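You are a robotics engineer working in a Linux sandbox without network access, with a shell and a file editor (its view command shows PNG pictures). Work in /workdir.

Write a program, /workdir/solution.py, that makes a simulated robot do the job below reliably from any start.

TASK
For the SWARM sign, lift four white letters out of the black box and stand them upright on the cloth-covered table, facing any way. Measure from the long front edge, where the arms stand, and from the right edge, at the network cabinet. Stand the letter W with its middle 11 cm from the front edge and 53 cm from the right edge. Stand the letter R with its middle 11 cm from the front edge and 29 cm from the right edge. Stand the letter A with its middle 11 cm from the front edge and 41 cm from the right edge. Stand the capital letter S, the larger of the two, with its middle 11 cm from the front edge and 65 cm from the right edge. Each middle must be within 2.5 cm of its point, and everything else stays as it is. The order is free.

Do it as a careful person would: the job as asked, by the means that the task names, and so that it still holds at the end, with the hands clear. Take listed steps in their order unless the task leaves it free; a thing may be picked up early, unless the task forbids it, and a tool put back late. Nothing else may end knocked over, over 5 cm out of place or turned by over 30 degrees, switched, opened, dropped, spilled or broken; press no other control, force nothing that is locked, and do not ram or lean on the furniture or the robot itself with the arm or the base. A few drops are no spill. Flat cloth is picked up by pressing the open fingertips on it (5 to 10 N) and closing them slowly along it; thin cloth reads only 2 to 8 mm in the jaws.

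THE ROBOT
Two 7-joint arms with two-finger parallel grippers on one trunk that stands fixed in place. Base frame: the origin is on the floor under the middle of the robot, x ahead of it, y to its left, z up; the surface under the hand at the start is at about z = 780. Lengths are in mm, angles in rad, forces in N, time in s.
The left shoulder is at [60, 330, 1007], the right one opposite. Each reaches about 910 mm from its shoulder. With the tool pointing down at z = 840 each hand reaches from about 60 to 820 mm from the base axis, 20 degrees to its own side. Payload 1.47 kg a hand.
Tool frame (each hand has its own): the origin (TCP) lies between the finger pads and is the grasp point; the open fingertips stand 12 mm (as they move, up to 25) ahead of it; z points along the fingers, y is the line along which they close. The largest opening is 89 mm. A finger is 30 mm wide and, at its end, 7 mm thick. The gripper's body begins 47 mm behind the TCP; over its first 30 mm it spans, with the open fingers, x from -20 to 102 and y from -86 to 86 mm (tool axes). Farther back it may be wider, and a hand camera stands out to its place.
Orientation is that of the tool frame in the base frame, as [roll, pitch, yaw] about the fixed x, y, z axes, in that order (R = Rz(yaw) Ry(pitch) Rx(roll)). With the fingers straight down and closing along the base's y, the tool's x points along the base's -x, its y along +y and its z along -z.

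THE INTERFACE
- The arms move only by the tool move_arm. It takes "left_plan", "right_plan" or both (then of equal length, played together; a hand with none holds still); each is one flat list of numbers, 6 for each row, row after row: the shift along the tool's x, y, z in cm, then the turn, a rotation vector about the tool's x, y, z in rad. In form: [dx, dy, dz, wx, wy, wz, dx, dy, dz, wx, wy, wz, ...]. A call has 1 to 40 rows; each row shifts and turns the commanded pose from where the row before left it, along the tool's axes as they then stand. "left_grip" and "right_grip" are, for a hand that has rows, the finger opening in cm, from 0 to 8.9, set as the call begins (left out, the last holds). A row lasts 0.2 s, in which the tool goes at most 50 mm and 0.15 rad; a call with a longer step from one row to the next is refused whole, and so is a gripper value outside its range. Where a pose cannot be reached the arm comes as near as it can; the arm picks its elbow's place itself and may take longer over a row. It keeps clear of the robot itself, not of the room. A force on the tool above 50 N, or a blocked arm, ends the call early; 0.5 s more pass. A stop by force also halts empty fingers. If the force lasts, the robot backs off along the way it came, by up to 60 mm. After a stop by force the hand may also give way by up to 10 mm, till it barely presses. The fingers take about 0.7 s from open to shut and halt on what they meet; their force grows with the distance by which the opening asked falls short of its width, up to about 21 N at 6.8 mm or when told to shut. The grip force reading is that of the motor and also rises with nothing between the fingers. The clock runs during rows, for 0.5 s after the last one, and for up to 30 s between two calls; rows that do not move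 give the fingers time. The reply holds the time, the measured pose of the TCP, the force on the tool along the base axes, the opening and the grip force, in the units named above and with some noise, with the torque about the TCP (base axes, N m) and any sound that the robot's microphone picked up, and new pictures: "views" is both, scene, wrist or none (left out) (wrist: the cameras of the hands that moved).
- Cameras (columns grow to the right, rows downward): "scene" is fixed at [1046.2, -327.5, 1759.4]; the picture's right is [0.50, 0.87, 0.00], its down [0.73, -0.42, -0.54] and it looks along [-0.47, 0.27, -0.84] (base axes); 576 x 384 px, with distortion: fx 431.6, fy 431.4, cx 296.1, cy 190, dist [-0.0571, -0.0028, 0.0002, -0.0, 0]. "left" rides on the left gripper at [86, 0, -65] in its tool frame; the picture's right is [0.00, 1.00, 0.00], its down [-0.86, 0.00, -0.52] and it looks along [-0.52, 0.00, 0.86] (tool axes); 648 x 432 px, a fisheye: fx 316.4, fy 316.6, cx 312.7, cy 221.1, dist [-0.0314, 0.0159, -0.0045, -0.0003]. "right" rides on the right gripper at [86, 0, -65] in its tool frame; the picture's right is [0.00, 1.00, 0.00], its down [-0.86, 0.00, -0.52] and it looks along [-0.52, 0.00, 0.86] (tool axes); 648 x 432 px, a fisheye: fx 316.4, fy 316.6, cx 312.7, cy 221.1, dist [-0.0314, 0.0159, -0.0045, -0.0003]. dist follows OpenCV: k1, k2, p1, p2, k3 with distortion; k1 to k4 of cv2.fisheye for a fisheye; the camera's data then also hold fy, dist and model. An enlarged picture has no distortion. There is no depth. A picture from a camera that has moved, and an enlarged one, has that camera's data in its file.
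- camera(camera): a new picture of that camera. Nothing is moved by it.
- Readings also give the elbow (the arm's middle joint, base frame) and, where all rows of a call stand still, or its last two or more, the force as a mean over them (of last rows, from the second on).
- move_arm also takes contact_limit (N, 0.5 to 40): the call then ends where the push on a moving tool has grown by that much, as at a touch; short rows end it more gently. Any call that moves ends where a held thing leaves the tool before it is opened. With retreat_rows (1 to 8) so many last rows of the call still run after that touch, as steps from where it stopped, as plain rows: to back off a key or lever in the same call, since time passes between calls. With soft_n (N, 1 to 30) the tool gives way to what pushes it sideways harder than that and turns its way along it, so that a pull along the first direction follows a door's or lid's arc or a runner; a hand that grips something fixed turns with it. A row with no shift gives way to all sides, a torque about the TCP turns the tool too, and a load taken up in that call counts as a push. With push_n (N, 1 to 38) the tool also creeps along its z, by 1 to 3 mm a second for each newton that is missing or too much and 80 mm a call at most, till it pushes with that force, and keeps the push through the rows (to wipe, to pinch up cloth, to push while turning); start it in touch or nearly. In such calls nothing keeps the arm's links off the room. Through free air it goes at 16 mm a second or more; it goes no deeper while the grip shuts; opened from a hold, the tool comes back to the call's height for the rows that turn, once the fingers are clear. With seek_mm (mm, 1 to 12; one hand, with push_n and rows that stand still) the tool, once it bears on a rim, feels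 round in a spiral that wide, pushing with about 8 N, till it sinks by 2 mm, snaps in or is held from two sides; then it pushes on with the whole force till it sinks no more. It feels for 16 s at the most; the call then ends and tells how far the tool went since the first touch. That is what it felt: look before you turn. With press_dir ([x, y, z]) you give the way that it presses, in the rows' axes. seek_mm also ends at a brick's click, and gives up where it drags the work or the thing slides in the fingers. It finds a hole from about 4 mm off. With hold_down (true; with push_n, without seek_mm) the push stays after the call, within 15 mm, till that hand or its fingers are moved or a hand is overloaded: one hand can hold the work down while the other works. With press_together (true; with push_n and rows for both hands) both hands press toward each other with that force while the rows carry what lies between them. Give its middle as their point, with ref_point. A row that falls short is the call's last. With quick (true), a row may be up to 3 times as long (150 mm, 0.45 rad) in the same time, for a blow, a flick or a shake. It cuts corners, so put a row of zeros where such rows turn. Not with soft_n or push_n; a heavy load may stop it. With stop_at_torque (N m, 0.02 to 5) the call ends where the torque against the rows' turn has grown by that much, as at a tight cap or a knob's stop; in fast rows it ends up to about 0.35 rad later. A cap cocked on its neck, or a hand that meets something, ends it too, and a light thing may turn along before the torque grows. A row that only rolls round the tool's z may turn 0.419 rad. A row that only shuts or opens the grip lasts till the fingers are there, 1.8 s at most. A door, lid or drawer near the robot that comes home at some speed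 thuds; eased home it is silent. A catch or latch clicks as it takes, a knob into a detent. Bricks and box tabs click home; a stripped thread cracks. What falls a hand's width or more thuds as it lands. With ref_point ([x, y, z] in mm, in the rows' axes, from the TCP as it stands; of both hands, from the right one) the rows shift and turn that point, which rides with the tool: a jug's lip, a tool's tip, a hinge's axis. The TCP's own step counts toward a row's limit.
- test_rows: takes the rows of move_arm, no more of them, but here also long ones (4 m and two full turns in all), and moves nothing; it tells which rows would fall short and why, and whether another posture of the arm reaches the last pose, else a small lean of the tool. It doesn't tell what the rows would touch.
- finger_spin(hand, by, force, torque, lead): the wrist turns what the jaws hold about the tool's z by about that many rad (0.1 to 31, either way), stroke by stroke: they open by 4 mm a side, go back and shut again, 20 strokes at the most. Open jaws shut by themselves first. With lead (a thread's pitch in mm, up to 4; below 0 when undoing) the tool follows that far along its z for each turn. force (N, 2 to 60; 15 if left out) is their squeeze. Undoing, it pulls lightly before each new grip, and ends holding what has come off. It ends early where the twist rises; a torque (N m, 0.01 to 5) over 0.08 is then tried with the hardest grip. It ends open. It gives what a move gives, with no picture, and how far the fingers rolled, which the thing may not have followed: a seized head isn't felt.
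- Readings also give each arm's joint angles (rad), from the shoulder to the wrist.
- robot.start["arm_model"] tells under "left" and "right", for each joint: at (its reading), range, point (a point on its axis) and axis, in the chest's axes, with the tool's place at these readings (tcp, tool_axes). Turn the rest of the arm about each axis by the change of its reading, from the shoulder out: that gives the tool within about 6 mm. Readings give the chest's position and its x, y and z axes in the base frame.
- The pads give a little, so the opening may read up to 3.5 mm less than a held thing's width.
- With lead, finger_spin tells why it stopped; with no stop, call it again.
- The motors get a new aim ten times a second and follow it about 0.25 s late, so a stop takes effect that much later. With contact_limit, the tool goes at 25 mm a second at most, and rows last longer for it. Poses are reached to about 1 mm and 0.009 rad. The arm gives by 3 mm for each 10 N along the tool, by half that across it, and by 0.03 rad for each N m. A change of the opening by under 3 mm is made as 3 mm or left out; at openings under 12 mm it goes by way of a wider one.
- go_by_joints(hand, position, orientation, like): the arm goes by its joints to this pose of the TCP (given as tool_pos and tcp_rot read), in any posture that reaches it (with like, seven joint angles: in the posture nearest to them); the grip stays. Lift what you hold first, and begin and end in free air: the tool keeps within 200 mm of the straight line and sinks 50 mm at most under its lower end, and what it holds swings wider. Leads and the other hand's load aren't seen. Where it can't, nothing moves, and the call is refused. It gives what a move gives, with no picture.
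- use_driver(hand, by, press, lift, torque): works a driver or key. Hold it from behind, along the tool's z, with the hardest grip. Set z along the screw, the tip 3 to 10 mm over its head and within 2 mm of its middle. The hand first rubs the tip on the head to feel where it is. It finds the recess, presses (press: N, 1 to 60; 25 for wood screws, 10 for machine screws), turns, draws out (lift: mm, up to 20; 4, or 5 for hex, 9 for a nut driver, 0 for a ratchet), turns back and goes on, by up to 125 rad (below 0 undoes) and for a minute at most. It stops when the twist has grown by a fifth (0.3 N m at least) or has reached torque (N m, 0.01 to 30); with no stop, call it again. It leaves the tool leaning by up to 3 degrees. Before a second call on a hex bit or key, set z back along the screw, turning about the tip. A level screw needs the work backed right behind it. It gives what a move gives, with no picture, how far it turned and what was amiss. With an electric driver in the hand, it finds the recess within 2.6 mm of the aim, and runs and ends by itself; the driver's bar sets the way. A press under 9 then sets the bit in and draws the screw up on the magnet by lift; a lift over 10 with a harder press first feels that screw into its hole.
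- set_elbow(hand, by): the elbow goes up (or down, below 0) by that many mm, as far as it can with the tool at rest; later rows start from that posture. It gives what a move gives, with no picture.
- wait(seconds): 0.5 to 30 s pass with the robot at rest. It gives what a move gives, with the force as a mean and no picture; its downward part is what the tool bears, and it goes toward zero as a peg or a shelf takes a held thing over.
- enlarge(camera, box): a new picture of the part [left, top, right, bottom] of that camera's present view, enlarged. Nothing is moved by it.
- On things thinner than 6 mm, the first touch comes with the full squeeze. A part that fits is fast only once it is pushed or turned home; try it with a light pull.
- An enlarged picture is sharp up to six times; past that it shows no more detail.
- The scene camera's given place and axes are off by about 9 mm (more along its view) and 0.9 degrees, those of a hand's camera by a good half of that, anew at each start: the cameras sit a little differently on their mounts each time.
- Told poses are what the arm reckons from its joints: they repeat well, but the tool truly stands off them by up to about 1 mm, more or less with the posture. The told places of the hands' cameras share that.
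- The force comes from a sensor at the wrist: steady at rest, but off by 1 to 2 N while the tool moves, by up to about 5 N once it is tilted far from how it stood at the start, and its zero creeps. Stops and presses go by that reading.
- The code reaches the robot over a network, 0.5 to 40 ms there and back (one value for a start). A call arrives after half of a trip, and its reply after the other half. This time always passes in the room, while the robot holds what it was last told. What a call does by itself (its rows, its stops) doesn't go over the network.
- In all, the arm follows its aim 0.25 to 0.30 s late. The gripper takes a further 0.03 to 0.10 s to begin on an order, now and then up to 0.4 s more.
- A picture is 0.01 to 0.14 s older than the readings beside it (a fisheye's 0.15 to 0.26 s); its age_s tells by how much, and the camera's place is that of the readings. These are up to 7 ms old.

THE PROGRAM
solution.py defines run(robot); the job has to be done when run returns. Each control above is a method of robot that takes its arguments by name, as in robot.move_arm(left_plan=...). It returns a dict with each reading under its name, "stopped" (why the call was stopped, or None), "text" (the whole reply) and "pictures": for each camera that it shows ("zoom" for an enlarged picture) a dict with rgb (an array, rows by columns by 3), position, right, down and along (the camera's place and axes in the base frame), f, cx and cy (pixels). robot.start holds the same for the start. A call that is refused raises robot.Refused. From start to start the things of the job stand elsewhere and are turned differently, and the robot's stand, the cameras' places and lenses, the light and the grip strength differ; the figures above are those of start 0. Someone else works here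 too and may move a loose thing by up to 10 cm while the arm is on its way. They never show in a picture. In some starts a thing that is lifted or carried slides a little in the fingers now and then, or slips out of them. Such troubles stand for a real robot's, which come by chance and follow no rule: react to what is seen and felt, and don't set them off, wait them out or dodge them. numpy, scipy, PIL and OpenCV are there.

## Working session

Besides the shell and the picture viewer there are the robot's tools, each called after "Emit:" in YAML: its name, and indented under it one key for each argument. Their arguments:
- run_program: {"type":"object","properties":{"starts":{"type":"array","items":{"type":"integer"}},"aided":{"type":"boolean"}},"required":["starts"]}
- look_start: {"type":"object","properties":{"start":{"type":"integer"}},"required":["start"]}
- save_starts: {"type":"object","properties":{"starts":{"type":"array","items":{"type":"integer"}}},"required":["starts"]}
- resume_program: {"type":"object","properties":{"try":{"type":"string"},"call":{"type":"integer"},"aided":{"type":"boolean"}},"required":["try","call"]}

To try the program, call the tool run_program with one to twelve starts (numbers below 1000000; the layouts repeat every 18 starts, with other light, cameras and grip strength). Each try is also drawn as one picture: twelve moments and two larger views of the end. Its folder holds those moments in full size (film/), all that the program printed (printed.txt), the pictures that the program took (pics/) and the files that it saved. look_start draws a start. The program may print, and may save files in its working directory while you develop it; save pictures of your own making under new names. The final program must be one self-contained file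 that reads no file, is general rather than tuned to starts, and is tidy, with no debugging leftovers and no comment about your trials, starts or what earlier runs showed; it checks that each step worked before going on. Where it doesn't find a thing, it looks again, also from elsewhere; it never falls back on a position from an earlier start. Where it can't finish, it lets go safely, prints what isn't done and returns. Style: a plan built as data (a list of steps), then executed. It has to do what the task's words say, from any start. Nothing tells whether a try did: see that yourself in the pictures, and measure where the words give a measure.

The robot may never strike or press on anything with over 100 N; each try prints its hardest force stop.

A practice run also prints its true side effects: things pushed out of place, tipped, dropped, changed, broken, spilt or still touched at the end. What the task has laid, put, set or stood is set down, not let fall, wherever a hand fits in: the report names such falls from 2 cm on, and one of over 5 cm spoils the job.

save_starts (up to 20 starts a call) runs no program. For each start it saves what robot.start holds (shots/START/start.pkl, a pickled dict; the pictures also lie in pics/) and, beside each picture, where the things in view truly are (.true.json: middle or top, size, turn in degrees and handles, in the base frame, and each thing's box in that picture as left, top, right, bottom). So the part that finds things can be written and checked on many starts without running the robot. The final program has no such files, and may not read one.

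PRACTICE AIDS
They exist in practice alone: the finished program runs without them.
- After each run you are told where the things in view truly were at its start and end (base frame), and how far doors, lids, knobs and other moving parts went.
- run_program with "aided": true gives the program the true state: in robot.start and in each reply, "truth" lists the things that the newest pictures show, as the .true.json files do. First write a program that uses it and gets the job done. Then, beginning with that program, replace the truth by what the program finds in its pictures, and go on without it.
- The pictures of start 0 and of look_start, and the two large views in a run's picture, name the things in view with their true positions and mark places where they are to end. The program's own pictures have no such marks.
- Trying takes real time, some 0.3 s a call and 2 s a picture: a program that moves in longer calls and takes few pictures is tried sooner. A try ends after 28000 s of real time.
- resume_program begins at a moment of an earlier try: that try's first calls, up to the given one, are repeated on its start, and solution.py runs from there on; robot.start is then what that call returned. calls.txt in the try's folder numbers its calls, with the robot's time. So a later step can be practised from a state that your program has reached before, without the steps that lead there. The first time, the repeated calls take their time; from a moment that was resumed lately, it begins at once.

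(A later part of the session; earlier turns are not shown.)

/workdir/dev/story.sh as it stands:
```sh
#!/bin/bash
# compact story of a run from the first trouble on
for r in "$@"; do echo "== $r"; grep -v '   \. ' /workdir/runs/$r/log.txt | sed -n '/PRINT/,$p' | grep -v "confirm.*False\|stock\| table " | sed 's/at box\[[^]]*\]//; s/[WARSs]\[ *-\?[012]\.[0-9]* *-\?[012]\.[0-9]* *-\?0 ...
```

```bash
cd /workdir; cat src/40_fit.py src/50_hand.py
```

```text
# ---------------------------------------------------------------------------- finding things

WHITE = 0.25                    # how much brighter than the cloth the top of a letter is at least (log)
LIKELY, SURE = 0.58, 0.68       # shares of a thing's edges that have to show


def without(things, *names):
    return {name: frame for name, frame in things.items() if name not in names}


def clearance(points, things):
    """How far each point is from the nearest of the things; below 0 inside one."""
    return np.min([np.full(points.shape[:-1], 99.0)]
                  + [SHAPES[name].distance(to_local(frame, points)) for name, frame in things.items()], 0)


def edges_seen(name, frame, others, eye):
    """The points and directions, in the thing's own frame, of the edges that show from the eye."""
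    edges = SHAPES[name].edges
    edges = Edges(*(column[edges.shown(to_local(frame, eye))] for column in edges))
    slant = np.abs((unit(to_local(frame, eye) - edges.points) * edges.tangents).sum(1))
    lifted = to_base(frame, edges.points + 0.3 * unit(edges.first + edges.second))
    keep = (slant < 0.93) & ~hidden(lifted, eye, {**others, name: frame})
    return edges.points[keep], edges.tangents[keep]


def edge_misses(frame, points, tangents, view):
    """How far, in pixels, each edge point is from a like line: across the edge, and in all.

    From close by, the latter is scaled down, for the shapes are not known that finely."""
    offsets, normals = view.misses(to_base(frame, points), tangents @ frame[:3, :3].T)
    normals = unit(normals)
    across, lengthwise = (offsets * normals).sum(1), (offsets * normals[:, ::-1]) @ (1, -1)
    scale = min(1, np.linalg.norm(frame[:3, 3] - view.camera[:3, 3]) / 220)
    return across, scale * np.hypot(across, np.maximum(np.abs(lengthwise) - 1, 0)), normals


def fit(name, frame, others, views, free=False, tolerances=(4, 2, 1)):
    """Draws a pose onto the lines in the views. Unless free, it only slides and turns on the level.

    Returns the pose and the share of its edges that the views show."""
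    freedoms = [0, 1, 2, 3, 4, 5] if free else [0, 1, 5]
    damping = np.diag(np.array([0.5, 0.5, 0.5, 400, 400, 400])[freedoms])
    for tolerance in tolerances:
        edges = []
        for view in views:
            points, tangents = edges_seen(name, frame, others, view.camera[:3, 3])
            seen = view.shows(to_base(frame, points))
            edges.append((points[seen], tangents[seen], view))
        for _ in range(3):
            normal, pull = damping.copy(), 0
            for points, tangents, view in edges:
                across, total, normals = edge_misses(frame, points, tangents, view)
                places = to_base(frame, points)
                pixels = view.project(places + np.array([0 * X, X, Y, Z])[:, None])
                push = ((pixels[1:] - pixels[0]) * normals).sum(2).T
                effect = np.hstack([push, np.cross(places - frame[:3, 3], push)])[:, freedoms]
                weights = 1 / (1 + (total / tolerance) ** 2) ** 2
                normal += effect.T @ (effect * weights[:, None])
                pull = pull + effect.T @ (weights * across)
            change = np.zeros(6)
            change[freedoms] = np.linalg.solve(normal, pull)
            frame = moved(frame, change[:3], change[3:])
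    totals = np.concatenate([edge_misses(frame, *entry)[1] for entry in edges])
    return frame, np.exp(-(totals / 1.5) ** 2 / 2).sum() / (len(totals) + 10 * len(views))


def thinned(array, count):
    return array[np.linspace(0, len(array) - 1, min(count, len(array))).astype(int)]


def scan(name, attitude, spots, views, count, white=None):
    """Tries an attitude at all spots and all turns about the vertical. Gives the best (score, pose) pairs."""
    shape, zenith = SHAPES[name], 1e4 * Z
    points, tangents = (thinned(part, 48) for part in edges_seen(name, attitude, {}, zenith))
    if white:
        rise = shape.normals @ attitude[2, :3]
        rise[hidden(to_base(attitude, shape.patches + shape.normals), zenith, {name: attitude})] = -1
        tops = thinned(shape.patches[rise > rise.max() - 0.12], 12)
    tried = []
    for yaw in np.radians(np.arange(0, 360, 9)):
        frame = pose(axes=turn(yaw * Z)) @ attitude
        places = spots[white(spots[:, None] + to_base(frame, tops)).mean(1) > 0.8] if white else spots
        if len(places):
            edge, ways = places[:, None] + to_base(frame, points), tangents @ frame[:3, :3].T
            scores = np.mean([1 / (1 + (view.misses(edge, ways)[0] ** 2).sum(2) / 9) for view in views], (0, 2))
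            tried += [(scores[k], moved(frame, places[k])) for k in np.argsort(-scores)[:count]]
    return distinct(tried, count)


def apart(first, second):
    """A measure, in mm, of how much two poses of a letter differ."""
    return np.linalg.norm(first[:3, 3] - second[:3, 3]) + 20 * np.linalg.norm(first[:3, :3] - second[:3, :3])


def distinct(rated, count):
    chosen = []
    for score, frame in sorted(rated, key=lambda entry: -entry[0]):
        if len(chosen) < count and all(apart(frame, other) > 16 for _, other in chosen):
            chosen.append((score, frame))
    return chosen


def likely_box_places(views, table):
    """Places over the table where the views agree on white amid black, the likeliest first."""
    points = to_base(table, lattice(np.arange(0.0, 600, 5), np.arange(0.0, 1200, 5), BOX_RIM))
    levels, seen = map(np.array, zip(*(view.brightness(points) for view in views)))
    white, black = ((seen & marked).sum(0) / (seen.sum(0) + 1) for marked in (levels > 0.35, levels < -0.8))
    likeness = ndimage.gaussian_filter(white ** 2, 11) * ndimage.gaussian_filter(black ** 2, 11)
    peaks = (likeness == ndimage.maximum_filter(likeness, 30)) & (likeness > 0)
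    return points[peaks][np.argsort(-likeness[peaks])]


def find_box(views, near, table):
    spots = grid(*[np.arange(-60.0, 61, 6)] * 2, [0]) + (*near[:2], table[2, 3])
    fits = [fit("box", frame, {}, views, tolerances=(8, 4, 2, 1)) for _, frame in scan("box", pose(), spots, views, 6)]
    frame, score = max(fits, key=lambda entry: entry[1])
    return frame if score > 0.5 else None


def in_box(points, things):
    return (np.abs(to_local(things["box"], points)[..., :2]) < BOX_HALF).all(-1)


def floor_under(points, things, table):
    """The height of the box's floor under points within its rim, else that of the table."""
    return table[2, 3] + BOX_FLOOR * in_box(points, things)


class Whiteness:
    """A block of space about a point, marked where nearly all views show something white."""
    CELL, HALF, HEIGHT = 3.0, 165.0, 170.0

    def __init__(self, views, centre, table):
        self.views = views
        self.origin = np.array([centre[0] - self.HALF, centre[1] - self.HALF, table[2, 3]])
        axes = [np.arange(0, size, self.CELL) for size in (2 * self.HALF, 2 * self.HALF, self.HEIGHT)]
        points = grid(*axes) + self.origin
        count, white = 0, 0
        for view in views:
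            level, seen = view.brightness(points)
            count, white = count + seen, white + (seen & (level > WHITE))
        self.marks = (white >= np.maximum(0.7 * count, 2)).reshape([len(axis) for axis in axes])
        self.points = points[self.marks.ravel() & (to_local(table, points) > (0, 0, 25)).all(1)]

    def __call__(self, points):
        cells = np.clip((points - self.origin) / self.CELL + 0.5, 0, np.array(self.marks.shape) - 1).astype(int)
        return self.marks[cells[..., 0], cells[..., 1], cells[..., 2]]

    def beside(self, things):
        """The white points that the letters among the things don't account for."""
        votes = 0
        for view in self.views:
            loose = np.uint8(view.grey > np.exp(WHITE) * (view.cloth + 8) - 8)
            for name, frame in without(things, "box").items():
                outline = view.project(to_base(frame, SHAPES[name].skin))
                cv2.fillConvexPoly(loose, cv2.convexHull(outline.round().astype(np.int32)), 0)
            votes = votes + ndimage.binary_erosion(loose, iterations=3)[view.cells(view.project(self.points))]
        return self.points[votes >= max(2, 0.5 * len(self.views))]


def guesses(name, attitudes, heights, spots, views, white):
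    """Poses of the letter that are worth a closer look."""
    spots = (spots[:, None] + np.outer(heights, Z)).reshape(-1, 3)
    rated = [entry for attitude in attitudes for entry in scan(name, attitude, spots, views, 4, white)]
    return [frame for _, frame in distinct(rated, 4 + len(attitudes) // 2)]


def overlaps(name, frame, things):
    return clearance(to_base(frame, SHAPES[name].skin), things).min() < -4


def settled(name, frame, others, views, table):
    """The best fit from a first guess: resting on the floor if that suits the views, else leaning."""
    frame, score = fit(name, frame, others, views, free=True, tolerances=(6, 3, 2, 1))
    rest = max(SHAPES[name].rests, key=lambda rest: rest[2, :3] @ frame[2, :3])
    level = moved(frame, 0, swing_between(frame[:3, :3] @ rest[2, :3], Z))
    level[2, 3] = floor_under(frame[:3, 3], others, table) + rest[2, 3]
    if apart(level, frame) < 8:
        level, level_score = fit(name, level, others, views, tolerances=(2, 1))
        if level_score > score - 0.05:
            return level, max(level_score, score)
    return frame, score


def refined(name, frame, others, views, table):
    """Settles a pose. An S looks much the same rocked to either side or upside down, so those are tried too."""
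    rolls = (0, 0.27, -0.27, np.pi, np.pi + 0.27, np.pi - 0.27) if name in "Ss" else (0,)
    fits = [settled(name, frame @ pose(axes=turn(roll * Y)), others, views, table) for roll in rolls]
    likelier_upright = 0.01 if name in GOALS else 0.025
    return max(fits, key=lambda entry: entry[1] + likelier_upright * entry[0][2, 2])


def find_letters(names, hints, known, views, centre, table):
    """Looks for the named letters about the centre: first where the hints put them, then upright,
    then lying, then leaning. Gives the poses of those that it finds."""
    white = Whiteness(views, centre, table)
    rounds = [None, (lambda shape: shape.rests[:1], [0]), (lambda shape: shape.rests[1:], [0]),
              (lambda shape: shape.slants, [0, 15, 30, 45, 60])]
    pool, found, sure = [], {}, {}
    for search in rounds:
        missing = [name for name in names if name not in sure]
        tries = [(name, hints[name]) for name in missing if name in hints]
        if search:
            points = white.beside({**known, **sure})
            if not missing or len(points) < 30:
                break
            spots = np.unique(np.round(points[:, :2] / 4)[:, None] + grid(*[(-3, 0, 3)] * 2), axis=0).reshape(-1, 2)
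            spots = np.insert(4 * np.unique(spots, axis=0), 2, 0, axis=1)
            spots[:, 2] = floor_under(spots, known, table)
            tries = [(name, frame) for name in missing
                     for frame in guesses(name, search[0](SHAPES[name]), search[1], spots, views, white)]
        pool += [(name, *settled(name, frame, {**known, **sure}, views, table)) for name, frame in tries]
        found = {}
        for name, frame, score in sorted(pool, key=lambda entry: -entry[2]):
            if name not in found and score > 0.45 and not overlaps(name, frame, {**known, **found}):
                found[name] = frame
        fits = {name: refined(name, frame, without({**known, **found}, name), views, table)
                for name, frame in found.items()}
        found = {name: frame for name, (frame, score) in fits.items() if score > LIKELY}
        sure = {name: frame for name, (frame, score) in fits.items() if score > SURE}
        DBG.append({n: round(v[1], 2) for n, v in fits.items()})
    return found


# --------------------------------------------------------------------------------- the arms

class Trouble(Exception):
    """A step did not go as it was meant to."""


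def attitude(yaw, tilt):
    """The tool's axes: pointing down, turned about the vertical, then tilted about its own x and y."""
    return turn(yaw * Z) @ DOWN @ turn(tilt)


class Hand:
    """One arm with its gripper and its camera."""
    WRIST = (76.0, 247.0)       # the wrist lies so far beside and behind the TCP

    def __init__(self, robot, name):
        self.robot, self.name, self.side = robot, name, 1 if name == "left" else -1
        self.shoulder = np.add(robot.start["chest position"], robot.start["arm_model"][name]["point"][0])
        self.mount, self.gripping = np.zeros(6), False
        self.read(robot.start)
        self.aim = self.tool

    def read(self, reply):
        self.tool = pose(reply[f"{self.name}_tool_pos"],
                         Rotation.from_euler("xyz", reply[f"{self.name}_tcp_rot"]).as_matrix())
        self.opening = reply[f"{self.name}_gripper_width"]
        return reply

    def posture(self, tool):
        """The tool's tilt, the wrist's bearing from the shoulder, and about what the last joint reads."""
        tilt = -swing_between(Z, -tool[2, :3])
        level = tool[:3, :3] @ turn(-tilt) @ DOWN
        wrist = tool[:3, 3] - self.WRIST[1] * tool[:3, 2] - self.shoulder
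        bearing = np.arctan2(wrist[1], wrist[0])
        return tilt, bearing, self.side * (np.arctan2(level[1, 0], level[0, 0]) - bearing) % (2 * np.pi) - np.pi

    def stretch(self, tool):
        """How far the wrist is from the shoulder."""
        x, y, z = to_local(tool, self.shoulder)
        return np.hypot(np.hypot(x, y) - self.WRIST[0], z + self.WRIST[1])

    def reaches(self, tool):
        return 240 < self.stretch(tool) <= ARM_LENGTH and abs(self.posture(tool)[2]) < 2.75

    def eased(self, tool, pivot=None):
        """The pose, slanted outward about the pivot (or the TCP) as far as it takes to come within reach."""
        pivot = tool[:3, 3] if pivot is None else pivot
        axis = unit(np.cross(pivot - self.shoulder, Z))
        for angle in np.arange(0, 0.9, 0.02):
            slanted = pose(pivot, turn(angle * axis)) @ moved(tool, -pivot)
            if self.stretch(slanted) <= ARM_LENGTH - 4:
                break
        return slanted

    def path(self, start, end, step):
        """Poses along a straight line. The tool turns the way round that keeps the last joint in its range."""
        (tilt, yaw), (last_tilt, last_yaw) = ((tilt, bearing + self.side * (roll + np.pi))
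                                              for tilt, bearing, roll in map(self.posture, (start, end)))
        if apart(pose(axes=start[:3, :3]), pose(axes=end[:3, :3])) < 8:
            last_yaw = yaw + (last_yaw - yaw + np.pi) % (2 * np.pi) - np.pi
        shift, angle = end[:3, 3] - start[:3, 3], np.linalg.norm(last_tilt - tilt) + abs(last_yaw - yaw)
        count = int(max(np.linalg.norm(shift) / step, angle / 0.14)) + 1
        return [pose(start[:3, 3] + share * shift, attitude(yaw + share * (last_yaw - yaw), tilt + share * (last_tilt - tilt)))
                for share in np.arange(1, count + 1) / count]

    @staticmethod
    def rows(poses):
        steps = [inverse(before) @ after for before, after in zip(poses, poses[1:])]
        return [float(value) for step in steps for value in (*step[:3, 3] / 10, *turn_vector(step))]

    def through(self, targets, step):
        poses = [self.aim]
        for target in targets:
            poses += self.path(poses[-1], target, step)
        return poses

    def can_follow(self, targets):
        """Asks the robot whether the arm, as it now stands, could pass through these poses."""
        poses = thinned(np.array(self.through(targets, 50)), 41)
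        reply = self.robot.test_rows(**{f"{self.name}_plan": self.rows(list(poses))})
        return "fall short" not in reply["text"]

    def run_rows(self, targets, step, opening=None, **options):
        """Goes in straight lines through the poses. Gives the reason if the robot stopped on the way."""
        poses = self.through(targets, step)
        if opening is not None:
            options[f"{self.name}_grip"], self.gripping = float(opening / 10), opening == 0
        for first in range(0, len(poses) - 1, 40):
            rows = {f"{self.name}_plan": self.rows(poses[first:first + 41])}
            stopped = self.read(self.robot.move_arm(**rows, **options))["stopped"]
            if stopped:
                break
        self.aim = targets[-1] if not stopped and apart(self.tool, targets[-1]) < 5 else self.tool
        return stopped

    def go(self, *targets, step=40, opening=None):
        """Goes through free air."""
        stopped = self.run_rows(targets, step, opening)
        if stopped or apart(self.tool, targets[-1]) > 12:
            raise Trouble(f"the {self.name} hand did not get there ({stopped or 'it fell short'})")

    def creep(self, target, limit, step=3):
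        """Goes slowly, till the push has grown by the limit. Tells whether it touched something."""
        stopped = self.run_rows([target], step, contact_limit=limit)
        if "left the tool" in (stopped or "") or not stopped and apart(self.tool, target) > 5:
            raise Trouble(f"the {self.name} hand did not get there ({stopped or 'it fell short'})")
        return bool(stopped)

    def swing(self, target):
        """Goes by its joints, high over the table, and ends with the elbow up."""
        _, bearing, roll = self.posture(target)
        like = [-self.side * bearing, 0.3, 0, 1.6, 0, 1.2, roll]
        try:
            self.read(self.robot.go_by_joints(
                hand=self.name, position=target[:3, 3].tolist(), like=[float(angle) for angle in like],
                orientation=Rotation.from_matrix(target[:3, :3]).as_euler("xyz").tolist()))
        except self.robot.Refused as refusal:
            raise Trouble(f"the {self.name} hand can't go there: {refusal}") from refusal
        if apart(self.tool, target) > 5:
            self.aim = self.tool
            raise Trouble(f"the {self.name} hand was held up")
        self.aim = target

    def grip(self, opening):
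        self.run_rows([self.aim], 1, opening)

    def look(self):
        reply = self.read(self.robot.move_arm(**{f"{self.name}_plan": [0.0] * 6}, views="wrist"))
        return View(reply["pictures"][self.name], self.tool, self.opening, self.mount)

    def viewpoints(self, centre, turned):
        """Four poses from which the camera looks down on the centre from all round."""
        bearing = np.arctan2(*(centre - self.shoulder)[1::-1])
        for roll, lean in ((-2.45, 0.05), (-0.9, 0.2), (0.65, 0.25), (2.2, 0.1)):
            axes = attitude(bearing + self.side * (roll + turned + np.pi), lean * Y)
            yield self.eased(pose(centre - axes @ (CAMERA + 260 * turn(-0.42 * Y) @ Z), axes), centre)
```

```bash
cd /workdir; cat src/60_plan.py
```

```text
# ------------------------------------------------------------------------- planning one move

Grip = namedtuple("Grip", "tool width opening depth room cost")
Move = namedtuple("Move", "name hand grip route target")    # route: the tool's poses from grip to release
PINCH = 6.5         # how deep the fingertips take a letter that has no room beside it
TIP_GAP = 14        # the opening with which the fingertips draw a letter along
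YAWS = np.arange(8) * np.pi / 4
SLIDE = 26.0        # how far a carried letter may have slid down in the fingers


@lru_cache(maxsize=None)
def gripper_points(opening):
    """Points all over the gripper's surface, closest together on the fingers."""
    points = []
    for low, high in gripper_blocks(opening):
        step = 5 if high[2] > -25 else 13 if high[2] > -150 else 28
        block = grid(*(np.linspace(a, b, int((b - a) / step) + 2) for a, b in zip(low, high)))
        points.append(block[((block == low) | (block == high)).any(1)])
    return np.vstack(points)


def downward(closing):
    """The tool's axes when it closes along that line and points as nearly down as it can."""
    ahead = unit(closing * closing[2] - Z)
    return np.column_stack([np.cross(closing, ahead), closing, ahead])


def slant(tool):
    return np.arccos(min(1, -tool[2, 2]))


def backed(tool, distance):
    return tool @ pose(-distance * Z)


def first_of(options):
    return next(filter(None, options), None)


class Planner:
    """Works out, from where things are, how a hand can take a letter and where it can put it."""

    def __init__(self, hands, table, things, failed):
        self.hands, self.table, self.things, self.failed = hands, table, things, failed
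        self.top = max([table[2, 3] + BOX_RIM] + [to_base(frame, SHAPES[name].skin)[:, 2].max()
                                                  for name, frame in without(things, "box").items()])

    def room(self, points, name):
        """How near the points come to the table and to the things other than the named one."""
        low = points[points[:, 2] < self.top + 20]
        return min(clearance(low, without(self.things, name)).min(initial=20), points[:, 2].min() - self.table[2, 3])

    def hand_room(self, tool, opening, name):
        return self.room(to_base(tool, gripper_points(round(opening))), name)

    def letter_room(self, frame, name):
        """The room beside a letter; what it rests on doesn't count."""
        skin = to_base(frame, SHAPES[name].skin)
        return self.room(skin[skin[:, 2] > skin[:, 2].min() + 8], name)

    def grip(self, name, frame, axes, offset, depth):
        """The grip with the tool in this attitude, or None where the pads would not hold."""
        shape = SHAPES[name]
        tool = pose(to_base(frame, shape.balance) + offset * axes[:, 0], axes)
        skin = to_local(tool, to_base(frame, shape.skin))
        tip = skin[np.abs(skin[:, 0]) < 15, 2].min() + depth
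        across = np.arange(-46.0, 46)
        pad = lattice(np.arange(-14.0, 15, 2), tip - np.arange(1, depth, 2), 0)[:, :, None, [0, 2, 1]]
        solid = shape.distance(to_base(inverse(frame) @ tool, pad + np.outer(across, Y))) < 0
        if not solid.any():
            return None
        low, high = np.flatnonzero(solid.any((0, 1)))[[0, -1]]
        touches = solid[..., low:low + 3].any(2), solid[..., high - 2:high + 1].any(2)
        area = 4 * min((one & ndimage.binary_dilation(other, iterations=3)).sum()
                       for one, other in itertools.permutations(touches))
        across_faces = abs(axes[:, 1] @ frame[:3, 1]) > 0.9
        width, middle = (THICKNESS, 0) if across_faces else (high - low + 1.0, (across[low] + across[high]) / 2)
        if area < 60 or width < 15 or width > WIDE_OPEN - 6:
            return None
        tool = tool @ pose((0, middle, tip - fingertip(width)))
        options = []
        for opening in np.minimum(width + np.array([14, 9, 6, 4]), WIDE_OPEN):
            points = to_base(tool, gripper_points(round(opening)))
            swept = points[points[:, 2] < self.top + 5] - np.outer((0, 12, 24), axes[:, 2])[:, None]
            own = clearance(swept, {name: frame}).min(initial=9)
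            options.append((min(own, self.room(points, name), self.hand_room(tool, width, name) + 1), opening))
            if options[-1][0] >= own:
                break
        room, opening = max(options)
        cost = 3 * slant(tool) + 0.05 * abs(offset) - 0.08 * depth - 0.7 * min(room, 5) - 3 * across_faces
        return Grip(tool, width, opening, depth, room, cost - min(area, 300) / 150)

    def grips(self, name, closings, leans, depths, least_room):
        """The grips that close along one of these axes of the letter and fit, as (hand, grip), the best first."""
        frame, found = self.things[name], []
        for axis, sign, lean in itertools.product(closings, (1, -1), leans):
            closing = sign * frame[:3, :3] @ axis
            axes = turn(lean * closing) @ downward(closing)
            if abs(closing[2]) < 0.8 and any(hand.stretch(pose(frame[:3, 3], axes)) < ARM_LENGTH + 20 for hand in self.hands):
                for offset, depth in itertools.product((0, -10, 10), depths):
                    grip = self.grip(name, frame, axes, offset, depth)
                    if grip and grip.room >= least_room:
                        found += [(hand, grip) for hand in self.hands
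                                  if hand.reaches(grip.tool) and hand.stretch(backed(grip.tool, depth + 8)) < ARM_LENGTH + 6]
        return self.ranked(found)

    def firm_grips(self, name):
        return self.grips(name, [Y], np.arange(-0.48, 0.5, 0.12), (34, 26), 2.8)

    def any_grips(self, name):
        return self.grips(name, [X, Y, Z], np.arange(-1.2, 1.3, 0.15), (34, 25, 16), 2.5)

    def ranked(self, holds):
        return sorted(holds, key=lambda entry: entry[1].cost + self.strain(entry[0], entry[1].tool))

    def strain(self, hand, tool):
        """What speaks against a pose: a stretched arm, a wound-up wrist, and having failed there before."""
        failures = sum(apart(tool, move.route[0]) < 25 for move in self.failed)
        return max(0, hand.stretch(tool) - 560) / 50 + max(0, abs(hand.posture(tool)[2]) - 2.2) + 2 * failures

    def flight(self, name, hand, grip, end):
        """The poses of the lowest way from the grip to over the end that is safe even if the letter slides."""
        held = inverse(grip.tool) @ self.things[name]
        stations, rises = [grip.tool] + hand.path(grip.tool, end, 15), []
        for tool in stations:
            points = np.vstack([to_base(tool @ held, SHAPES[name].skin[::2]) - SLIDE * Z,
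                                to_base(tool, gripper_points(round(grip.width)))])
            rise = self.top + 8 - points[:, 2].min()
            while self.room(points + (rise - 6) * Z, name) > 8:
                rise -= 6
            rises.append(rise)
        outline = [*enumerate(rises), (0, -999), (len(rises) - 1, -999)]
        return [hand.eased(moved(stations[k], rises[k] * Z)) for k in sorted(ConvexHull(outline).vertices)[:-2]]

    def passable(self, name, hand, grip, route):
        held = inverse(grip.tool) @ self.things[name]
        tight = min(self.letter_room(self.things[name], name) - 1.5, 2)
        return all(hand.reaches(tool) and self.hand_room(tool, grip.width, name) >= min(grip.room - 1, 4)
                   and self.letter_room(tool @ held, name) >= tight
                   for start, stop in zip(route, route[1:]) for tool in hand.path(start, stop, 15))

    def lifts(self, name, hand, grip):
        """Whether the letter comes free when it is lifted straight up."""
        return self.passable(name, hand, grip, [grip.tool] + self.flight(name, hand, grip, grip.tool)[:1])

    def carry(self, name, hand, grip, target):
        """The move that lifts the letter and sets it down at the target, if there is room."""
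        end = target @ inverse(self.things[name]) @ grip.tool
        if (slant(end) > 1.27 or not hand.reaches(end) or self.letter_room(target, name) < 5
                or min(self.hand_room(end, opening, name) for opening in (grip.width, grip.opening + 4)) < 5
                or sum(move.hand is hand and apart(end, move.route[-1]) < 15 for move in self.failed) > 1):
            return None
        route = [grip.tool, *self.flight(name, hand, grip, end), end]
        return Move(name, hand, grip, route, target) if self.passable(name, hand, grip, route) else None

    def transfer(self, name, grips, targets):
        """The move with the best grip that works, and with a target square to the row and with little turning."""
        def effort(hand, grip, target):
            end = target @ inverse(self.things[name]) @ grip.tool
            return abs(hand.posture(end)[2] - hand.posture(grip.tool)[2]) + 2 * abs(target[:3, 0] @ self.table[:3, 0])

        return first_of(self.carry(name, hand, grip, target) for hand, grip in grips
                     for target in sorted(targets, key=partial(effort, hand, grip)))

    def presses(self, name):
        """Ways to press the fingertips on top of a letter, as (hand, grip), the best first."""
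        skin, found = to_base(self.things[name], SHAPES[name].skin), []
        top = skin[skin[:, 2] > skin[:, 2].max() - 3].mean(0)
        for hand, yaw in itertools.product(self.hands, YAWS[::2]):
            axes = self.things["box"][:3, :3] @ attitude(yaw, 0 * Y)
            tool = hand.eased(pose(top + Z * fingertip(TIP_GAP), axes), top)
            tool = moved(tool, Z * (top[2] - to_base(tool, gripper_points(TIP_GAP))[:, 2].min()))
            room = self.hand_room(tool, TIP_GAP, name)
            if room > 3 and hand.reaches(tool):
                found.append((hand, Grip(tool, TIP_GAP, TIP_GAP, 0, room, 5 * slant(tool) - 0.2 * min(room, 12))))
        return self.ranked(found)

    def courses(self, name, hand, grip, bent):
        """The ways, straight or with one bend, along which the hand can slide the letter: lists of shifts."""
        frame = self.things[name]
        tight = min(self.letter_room(frame, name) - 0.7, 2)

        def slides(start, ways):
            for way in ways:
                for distance in (4, 7, 10, 14, 18, 23, 29, 36, 44, 53, 63, 75, 88, 100, 112, 125):
                    shift = start + distance * way
                    tool = moved(grip.tool, shift)
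                    if (self.letter_room(moved(frame, shift), name) < tight or not hand.reaches(tool)
                            or self.hand_room(tool, grip.width, name) < 1):
                        break
                    yield shift

        ways = [turn(k * np.pi / 8 * Z) @ unit(grip.tool[:3, 1] * (1, 1, 0)) for k in range(16)]
        if not bent:
            return [[end] for end in slides(0, ways)]
        return [[bend, end] for first, second in itertools.permutations((ways[::8], ways[4::8]))
                for bend in slides(0, first) for end in slides(bend, second)]

    def shift(self, name, holds, bent):
        """The best move, with its worth, that slides a hemmed-in letter to where the fingers fit beside it."""
        frame, options = self.things[name], []
        closings = [frame[:3, k] for k in ((1,) if abs(frame[2, 1]) < 0.7 else (0, 2))]
        for hand, hold in dict(reversed(holds)).items():
            for course in self.courses(name, hand, hold, bent):
                target, end = moved(frame, course[-1]), moved(hold.tool, course[-1])
                grips = filter(None, (self.grip(name, target, downward(closing), 0, 30) for closing in closings))
                grip = max(grips, key=lambda grip: grip.room, default=None)
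                if grip and grip.room > 3 and self.hand_room(end, hold.opening, name) > 1.2:
                    lift = Z * min(hold.depth, 3)
                    route = [hold.tool] + [moved(hold.tool, shift + lift) for shift in [0, *course]] + [end]
                    worth = (min(grip.room, 5) + 0.3 * min(self.letter_room(target, name), 5 if hold.depth else 20)
                             - hold.cost - 0.02 * np.linalg.norm(course[-1]) - self.strain(hand, grip.tool))
                    options.append((worth, Move(name, hand, hold, route, target)))
        return max(options, key=lambda option: option[0], default=None)

    def make_room(self, names, *ways_to_hold):
        """The best move that frees one of the letters, with the first way to hold them that serves."""
        for holds, bent in itertools.product(ways_to_hold, (False, True)):
            options = list(filter(None, (self.shift(name, holds(name), bent) for name in names)))
            if options:
                return max(options, key=lambda option: option[0])[1]
        return None

    def free_spots(self, name, goals):
        """Places on the table with room all round and in easy reach, the best first."""
        spots = to_base(self.table, grid(np.arange(90.0, 420, 40), np.arange(130.0, 1000, 40), [30]))
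        room = clearance(spots, {**without(self.things, name), **without(goals, name)})
        reach = np.min([np.abs(np.linalg.norm(spots - hand.shoulder, axis=1) - 480) for hand in self.hands], 0)
        cost = reach - 4 * room + 0.3 * np.linalg.norm(spots - self.things[name][:3, 3], axis=1)
        return spots[np.argsort(cost)[:12:4]] - 30 * Z

    def to_goal(self, name, grips, goals):
        """A move that stands the letter on its goal."""
        return self.transfer(name, grips, [moved(goals[name], 0, yaw * Z) for yaw in (YAWS if name in GOALS else [0])])

    def raising(self, name, grips, goals):
        """A move that lays a tumbled letter on free cloth, nearer to upright than it is."""
        spots = self.free_spots(name, goals)
        return first_of(self.transfer(name, grips, [pose(spot, turn(yaw * Z)) @ rest for spot in spots for yaw in YAWS])
                     for rest in SHAPES[name].rests if rest[2, 2] > self.things[name][2, 2] + 0.25)

    def detour(self, name, grips, goals):
        """A move that puts the letter on free cloth in such a way that the next move gets it further."""
        spots = self.free_spots(name, goals)
        for rest, yaw in itertools.product(SHAPES[name].rests, YAWS):
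            if rest[2, 2] > self.things[name][2, 2] - 0.25:
                move = self.transfer(name, grips, [pose(spot, turn(yaw * Z)) @ rest for spot in spots])
                if move:
                    then = Planner(self.hands, self.table, {**self.things, name: move.target}, self.failed)
                    regrips = then.any_grips(name)
                    if then.to_goal(name, regrips, goals) or then.raising(name, regrips, goals):
                        return move
        return None

    def free_grips(self, names, find):
        """For those of the letters that can be lifted at all, the grips; the letter with the best one first."""
        found = {name: find(name) for name in names}
        free = [name for name in names if any(self.lifts(name, *entry) for entry in found[name])]
        return {name: found[name] for name in sorted(free, key=lambda name: found[name][0][1].cost)}

    def move_for(self, names, goals):
        """The surest move toward standing one of these letters on its goal."""
        upright = [name for name in names if self.things[name][2, 2] > 0.95]
        pinches = [partial(self.grips, closings=closings, leans=np.arange(-0.36, 0.4, 0.09),
                           depths=(PINCH, PINCH + 5), least_room=1.2) for closings in ([Y], [X, Z])]
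        grips = self.free_grips(upright, self.firm_grips)
        move = (first_of(self.to_goal(name, grips[name], goals) for name in grips)
                or self.make_room([name for name in upright if name not in grips], *pinches))
        if move:
            return move
        grips = self.free_grips(names, self.any_grips)
        hemmed_in = [name for name in names if name not in grips]
        return (first_of(way(name, grips[name], goals) for way in (self.to_goal, self.raising, self.detour) for name in grips)
                or self.make_room([name for name in hemmed_in if name not in upright], *pinches, self.presses)
                or self.make_room([name for name in hemmed_in if name in upright], self.presses))

    def next_move(self, names, goals):
        """Strays come first, as they may be in the way; then the box; last the letter that was to stay in it."""
        def rank(name):
            return name not in GOALS, in_box(self.things[name][:3, 3], self.things)

        groups = itertools.groupby(sorted(names, key=rank), rank)
        return first_of(self.move_for(list(group), goals) for _, group in groups)
```

```bash
cd /workdir; cat src/70_job.py
```

```text
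# ----------------------------------------------------------------------------------- the job

# Where the left hand looks from, the right one mirroring it: x, y, height over the table, yaw, lean.
LOOKOUTS = [[(430, 250, 320, 0.3, 0), (500, 180, 280, 1.6, 0), (640, 250, 260, 3.1, 0.35), (520, 330, 300, 4.6, 0)],
            [(380, 340, 280, 0.9, 0), (560, 120, 300, 2.3, 0.1), (560, 330, 260, 3.8, 0.2), (450, 200, 340, 4.4, 0)]]
PARKED = (330, 400, 320, 0.9, 0)
TRAVEL_HEIGHT = 225.0       # over the table; from there on an empty hand may swing
MOST_MOVES = 40


class Job:
    """What is known of the scene, and the steps that make up the job."""

    def __init__(self, robot):
        self.hands = [Hand(robot, "left"), Hand(robot, "right")]
        self.parked, self.failed, self.dropped = set(), [], set()
        self.height, self.table = TABLE_HEIGHT, None
        self.views, self.things, self.goals = {hand: [] for hand in self.hands}, {}, {}

    # ---- getting about

    def lookout(self, hand, x, y, height, yaw, lean):
        return pose((x, hand.side * y, self.height + height), attitude(hand.side * yaw, lean * Y))

    def raised(self, hand, tool):
        return hand.eased(moved(tool, Z * max(0, self.height + TRAVEL_HEIGHT - tool[2, 3])))

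    def rise(self, hand):
        if hand.tool[2, 3] < self.height + TRAVEL_HEIGHT - 30:
            hand.go(self.raised(hand, hand.aim))

    def park(self, hand):
        if hand not in self.parked:
            self.rise(hand)
            hand.swing(self.lookout(hand, *PARKED))
            self.parked.add(hand)

    def travel(self, hand, target):
        """Swings a hand to a pose high over the table, once the other one is out of its way."""
        self.park(self.hands[hand is self.hands[0]])
        self.parked.discard(hand)
        self.rise(hand)
        hand.swing(target)

    def look_from(self, hand, poses):
        """Pictures from those of the poses that the hand can get to."""
        views = []
        for target in poses:
            with suppress(Trouble):
                self.travel(hand, target)
                if hand.opening < WIDE_OPEN - 5:
                    hand.grip(WIDE_OPEN)
                views.append(hand.look())
        return views

    # ---- finding out where things are

    def measure_table(self):
        """Trues both hands' cameras and finds the table's front and right edges."""
        for lookouts in [[]] + LOOKOUTS:
            for hand in self.hands:
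                self.views[hand] += self.look_from(hand, [self.lookout(hand, *entry) for entry in lookouts])
            if all(views and calibrate(views, self.height) for views in self.views.values()):
                self.table = table_frame(sum(self.views.values(), []), self.height)
                if self.table is not None:
                    self.goals = {name: self.table @ pose((*place, SHAPES[name].half_size[2]), turn(-Z * np.pi / 2))
                                  for name, place in GOALS.items()}
                    return
        raise Trouble("the table's edges were not found")

    def feel_table(self):
        """Touches the cloth near the front edge, and measures anew if it isn't at the height assumed."""
        hand, gap = self.hands[0], 40
        tool = pose(to_base(self.table, np.array([45, 700, fingertip(gap)])), attitude(0.5, 0 * Y))
        self.travel(hand, self.raised(hand, tool))
        hand.go(moved(tool, 45 * Z), opening=gap)
        touched = self.press_down(hand, moved(tool, -45 * Z))
        error = hand.tool[2, 3] - tool[2, 3]
        LOG('feel', error)
        self.rise(hand)
        if not touched:
            raise Trouble("the table's top was not felt")
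        if abs(error) > 2.5:
            self.height += error
            self.measure_table()

    def views_about(self, centre, turned=0.0):
        hand = min(self.hands, key=lambda hand: np.linalg.norm(centre - hand.shoulder))
        views = self.look_from(hand, hand.viewpoints(centre, turned))
        if len(views) < 3:
            raise Trouble("a place could not be seen from enough sides")
        return views

    def find_box_and_letters(self):
        places = likely_box_places(sum(self.views.values(), []), self.table)
        for turned, place in itertools.product((0, 0.3), places[:3]):
            with suppress(Trouble):
                views = self.views_about(place, turned)
                box = find_box(views, place, self.table)
                if box is not None:
                    self.things["box"] = box
                    self.take_stock(place, views)
                    self.goals.update({name: self.things[name] for name in self.things if name in set(LETTERS) - set(GOALS)})
                    return
        raise Trouble("the box was not found")

    def take_stock(self, centre, views):
        """Finds anew what is near the centre, and whatever letter is missing."""
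        near = {name: frame for name, frame in self.things.items() if np.abs(frame[:2, 3] - centre[:2]).max() < 120}
        if near.pop("box", None) is not None:
            box, score = fit("box", self.things["box"], near, views)
            box = box if score > SURE else find_box(views, box[:3, 3], self.table)
            self.things["box"] = self.things["box"] if box is None else box
        known = without(self.things, *near)
        names = [name for name in LETTERS if name not in known]
        self.things = {**known, **find_letters(names, near, known, views, centre, self.table)}

    def survey(self, place, turned=0.0):
        centre = np.array([*place[:2], floor_under(place, self.things, self.table) + 40])
        self.take_stock(centre, self.views_about(centre, turned))

    def search(self, place):
        """Looks for missing letters: in the box, from other sides, and then all round the place."""
        box = self.things["box"][:3, 3]
        around = to_local(self.table, place) + grid((0, -170, 170), (0, -200, 200), [0])
        around = to_base(self.table, np.unique(np.clip(around, (100, 150, 0), (380, 1050, 0)), axis=0))
        for spot in [box, *sorted(around, key=lambda spot: np.linalg.norm(spot - place))]:
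            if all(name in self.things for name in self.goals):
                return
            with suppress(Trouble):
                self.survey(spot, 0.25)

    def confirm(self, hand, name, expected, leeway, least_score=0.45):
        """Looks at a letter from close by. Gives its pose if it is about where it is expected."""
        views, others = [hand.look()], without(self.things, name)
        near, far = (fit(name, expected, others, views, tolerances=steps) for steps in ((1.5,), (8, 4, 2, 1.5)))
        frame, score = near if near[1] > far[1] - 0.04 and apart(near[0], far[0]) > 3 else far
        spots = grid(*[np.arange(-42.0, 43, 3)] * 2, [0]) + expected[:3, 3]
        rivals = [fit(name, rival, others, views, tolerances=(4, 2))
                  for _, rival in scan(name, pose(axes=expected[:3, :3]), spots, views, 3)]
        outdone = any(rival_score > max(score + 0.03, 0.4) and np.linalg.norm(rival[:3, 3] - frame[:3, 3]) > 6
                      and not overlaps(name, rival, others) for rival, rival_score in rivals)
        LOG('confirm', name, (frame - expected)[:2, 3], round(apart(frame, expected), 1), round(score, 2), [round(s, 2) for r, s in rivals if np.linalg.norm(r[:3, 3] - frame[:3, 3]) > 6], outdone)
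        if score < least_score or outdone or apart(frame, expected) > leeway:
            raise Trouble(f"{name} is not where it was expected")
        return frame

    # ---- the steps of one move

    @staticmethod
    def press_down(hand, lowest):
        """Lowers the hand till it bears on something, as a second push has to bear out."""
        for attempt in range(8):
            before = hand.tool[2, 3]
            if not hand.creep(lowest, 2.5, step=2.5):
                return False
            if attempt and before - hand.tool[2, 3] < 2:
                return True
        return False

    def approach(self, move):
        """Brings the open fingers to just short of the letter, and trues the route by what the camera shows."""
        hand, grip = move.hand, move.grip
        hover = backed(grip.tool, grip.depth + 8)
        above = hand.eased(backed(hover, 25))
        self.travel(hand, self.raised(hand, above))
        hand.go(above, opening=grip.opening)
        if hand.creep(hover, 4, step=5):
            raise Trouble(f"something is in the way above {move.name}")
        seen = self.confirm(hand, move.name, self.things[move.name], 7)
        correction = seen @ inverse(self.things[move.name])
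        move.route[:2] = [correction @ tool for tool in move.route[:2]]
        self.things[move.name] = seen
        if not hand.can_follow(move.route):
            raise Trouble(f"the arm can't carry {move.name} that way")

    def enclose(self, move):
        """Lowers the fingers to both sides of the letter, and sees that it is still between them."""
        hand, tool = move.hand, move.route[0]
        hand.go(backed(tool, move.grip.depth + 8), step=5)
        if hand.creep(tool, 3):
            if np.linalg.norm(hand.tool[:3, 3] - tool[:3, 3]) > 0.3 * move.grip.depth:
                raise Trouble(f"a finger met something beside {move.name}")
            hand.go(backed(hand.aim, 1))
        self.confirm(hand, move.name, self.things[move.name], 7, least_score=0)

    @staticmethod
    def holds(move):
        return abs(move.hand.opening - move.grip.width) < 6

    def close(self, move):
        move.hand.grip(0)
        if not self.holds(move):
            raise Trouble(f"the fingers did not close on {move.name}")

    def carry(self, move):
        hand, route = move.hand, move.route
        if hand.creep(moved(hand.aim, 3 * Z), 10):
            raise Trouble(f"{move.name} is stuck")
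        if route[1][2, 3] > route[0][2, 3] + 10:
            hand.go(route[1], step=25)
            hand.go(*route[2:-1], step=25)
        elif any(hand.creep(tool, 5, step=5) for tool in route[2:-1]):
            raise Trouble(f"{move.name} met something")
        if not self.holds(move):
            raise Trouble(f"{move.name} slipped out")

    def set_down(self, move):
        if not self.press_down(move.hand, moved(move.route[-1], -10 * Z)):
            raise Trouble(f"{move.name} did not come to rest")
        if not self.holds(move):
            raise Trouble(f"{move.name} slipped out")
        self.dropped.discard(move.name)

    def draw(self, move):
        """Presses the fingertips on the letter and draws it along."""
        hand = move.hand
        if not self.press_down(hand, moved(move.route[0], -12 * Z)):
            raise Trouble(f"the top of {move.name} was not felt")
        for tool in move.route[2:-1]:
            if hand.run_rows([moved(tool, Z * (hand.aim - tool)[2, 3])], 4, push_n=5):
                raise Trouble(f"{move.name} could not be drawn along")

    def let_go(self, move):
        move.hand.grip(move.grip.opening)
        move.hand.go(backed(move.hand.aim, move.grip.depth + 20), step=12)

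    def check_placed(self, move):
        """A letter that stood all along is checked from where the hand is, any other from all sides."""
        stood = min(self.things[move.name][2, 2], move.target[2, 2]) > 0.999 and move.grip.depth
        self.things[move.name] = move.target
        if stood:
            self.things[move.name] = self.confirm(move.hand, move.name, move.target, 12)
        else:
            self.survey(move.target[:3, 3])

    def put_back(self, move):
        """Takes a letter back to where it came from, or failing that sets it down where it is."""
        hand, start = move.hand, move.route[0]
        peak = max(tool[2, 3] for tool in move.route)
        with suppress(Trouble):
            if apart(hand.tool, start) > 15:
                hand.go(*(hand.eased(moved(tool, Z * (peak - tool[2, 3]))) for tool in (hand.aim, start)), step=15)
                hand.creep(moved(start, Z * min(move.grip.depth, peak - start[2, 3])), 3, step=5)
        with suppress(Trouble):
            self.press_down(hand, moved(hand.aim, Z * (self.height + 15 - hand.aim[2, 3])))
        hand.grip(move.grip.opening)

    def recover(self, move):
        """Puts down what the hand still holds, gets clear, and looks where things now are."""
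        hand, places = move.hand, [move.hand.tool[:3, 3], move.grip.tool[:3, 3]]
        if hand.gripping and self.holds(move):
            self.put_back(move)
        elif hand.gripping:
            self.dropped.add(move.name)
        with suppress(Trouble):
            if hand.tool[2, 3] < self.height + 170:
                hand.go(backed(hand.aim, move.grip.depth + 10), step=12)
        self.things.pop(move.name, None)
        now, before = (self.things["box"][:3, 3] if in_box(place, self.things) else place for place in places)
        self.survey(now)
        if np.linalg.norm(now - before) > 60:
            self.survey(before)
        self.search(now)

    # ---- the letters

    def in_place(self, name, leeway):
        """Whether the letter has been stood on its goal or, if it was to stay put, is still about as it was."""
        if name not in self.things or name in self.dropped:
            return False
        frame, goal = self.things[name], self.goals[name]
        distance = np.linalg.norm((frame - goal)[:3, 3])
        if name in GOALS:
            return distance < leeway and frame[2, 2] > 0.985
        return distance < 40 and frame[2, 2] > 0.9 and abs(frame[:3, 1] @ goal[:3, 1]) > 0.9

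    def unfinished(self, leeway=14):
        return [name for name in self.goals if not self.in_place(name, leeway)]

    def stand_letters(self):
        lifting = [self.approach, self.enclose, self.close, self.carry, self.set_down, self.let_go, self.check_placed]
        drawing = [self.approach, self.draw, self.let_go, self.check_placed]
        looked_again = False
        for _ in range(MOST_MOVES):
            names = self.unfinished()
            if not names:
                return
            planner = Planner(self.hands, self.table, self.things, self.failed)
            move = planner.next_move([name for name in names if name in self.things], self.goals)
            if not move and looked_again:
                raise Trouble("no way was found to take " + ", ".join(names))
            looked_again = not move
            if not move:
                for name in filter(self.things.__contains__, names):
                    self.survey(self.things[name][:3, 3], 0.25)
                self.search(self.things["box"][:3, 3])
                continue
            LOG('move', move)
            try:
                for step in lifting if move.grip.depth else drawing:
                    step(move)
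            except Trouble as trouble:
                print(f"Looking again: {trouble}.")
                self.failed.append(move)
                self.recover(move)

    def inspect(self):
        """Looks over the row and into the box once more."""
        row = sorted((self.goals[name][:3, 3] for name in GOALS), key=lambda place: place[1])
        for place in ((row[0] + row[1]) / 2, (row[2] + row[3]) / 2, self.things["box"][:3, 3]):
            self.survey(place)

    def clear_away(self):
        for hand in self.hands:
            self.park(hand)


def run(robot):
    job = Job(robot)
    plan = [("measure the table", job.measure_table),
            ("feel its height", job.feel_table),
            ("find the box and the letters", job.find_box_and_letters),
            ("stand the letters on their places", job.stand_letters),
            ("inspect the row", job.inspect),
            ("put right what is amiss", job.stand_letters)]
    try:
        for title, step in plan:
            step()
    except (Trouble, robot.Refused) as trouble:
        print(f"Could not {title}: {trouble}.")
    with suppress(Trouble, robot.Refused):
        job.clear_away()
    left = job.unfinished(leeway=22) if job.goals else list(GOALS)
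    print("Not in place: " + ", ".join(left) + "." if left else "All four letters stand on their places.")
```

```bash
cd /workdir; dev/story.sh 012_start12 012_start25 012_start20
```

```text
== 012_start12
116 PRINT forced S 1 [568 143 952.2]
118 !: forced.
128 S[ 1 -0 0 ]up[ 0 1 -0.]T90
144 S[ 1 -0 0 ]up[0 1 0.]T90 
144 MOVE S right d34 w49 o63 r6 lean26->64 st528 [524 154 813.8] -> [423 181 810.] up [0 0 1.]
165 !: a place could not be seen from enough sides.
170 PRINT Could not stand the letters on their places: a place could not be seen from enough sides.
171 PRINT Not in place: R, S.
== 012_start25
115 PRINT forced S 8 [552 112 917.5]
117 !: forced.
128 S[ 0 0 -0.3]up[-1 -0 -0.1]T92 
136 S[-0 1 0 ]up[ 1 -0 0.2]T92 
136 MOVE S left d34 w60 o74 r3 lean27->67 st613 [555 67 865 ] -> [492 263 800.] up [0 1 0.]
162 S[0 0 0 ]up[-0 1 0.]T90
162 MOVE S right d34 w49 o63 r5 lean43->47 st585 [468 264 811 ] -> [472 183 810.] up [0 0 1.]
163 refused go_by_joints it found no way there; nothing moved
163 !: the right hand can't go there: it found no way there; nothing moved.
181 S[0 0 0 ]up[0 1 0.]T90
181 MOVE S right d25 w49 o63 r6 lean34->56 st595 [475 264 826.1] -> [472 183 810.] up [0 0 1.]
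184 !: the right hand did not get there (it fell short).
193 S[ 0 -0 0 ]up[0 1 0.]T90
201 S[0 0 0 ]up[0 1 0.]T90
201 MOVE S right d34 w49 o63 r5 lean43->47 st586 [469 264 811 ] -> [472 183 810.] up [0 0 1.]
202 refused go_by_joints it found no way there; nothing moved
202 !: the right hand can't go there: it found no way there; nothing moved.
220 S[0 0 0 ]up[0 1 0.]T90
220 MOVE S right d25 w49 o63 r6 lean34->56 st595 [475 264 826.1] -> [472 183 810.] up [0 0 1.]
223 !: the right hand did not get there (it fell short).
232 S[0 0 0 ]up[-0 1 0.]T90
240 S[0 0 0 ]up[-0 1 0.]T90
240 MOVE S right d16 w49 o63 r6 lean60->30 st575 [455 266 821.6] -> [472 183 810.] up [0 0 1.]
245 !: S is not where it was expected.
256 S[ 0 -0 0 ]up[0 1 0.]T90
256 MOVE S right d25 w49 o63 r6 lean43->47 st497 [441 182 824.4] -> [472 183 810.] up [0 0 1.]
283 MOVE R left d6 w40 o54 r3 lean0->0 st444 [500 98 899.4] -> [529 90 852 ] up [-0 -0 1.]
299 MOVE R left d34 w40 o54 r5 lean0->0 st463 [528 93 871.9] -> [ 472 -177 810.] up [0 0 1.]
335 PRINT Could not stand the letters on their places: no way was found to take W, s.
336 PRINT Not in place: W, s.
== 012_start20
149 PRINT forced R 22 [ 547 -124 917.1]
151 !: forced.
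162 s[42 -1 -0.4]T15 
170 s[-1 0 1.7]up[-0 0 1 ]T15
170 MOVE R right d6 w40 o54 r3 lean0->0 st485 [ 556 -117 899.4] -> [567 -94 852 ] up [ 0 -0 1.]
186 MOVE R right d34 w40 o54 r5 lean0->0 st498 [567 -90 871.9] -> [ 423 -229 810.] up [0 0 1.]
214 s[-1 0 0.8]up[-0 0 1 ]T15
214 PRINT Could not stand the letters on their places: no way was found to take s.
215 PRINT Not in place: s.
```

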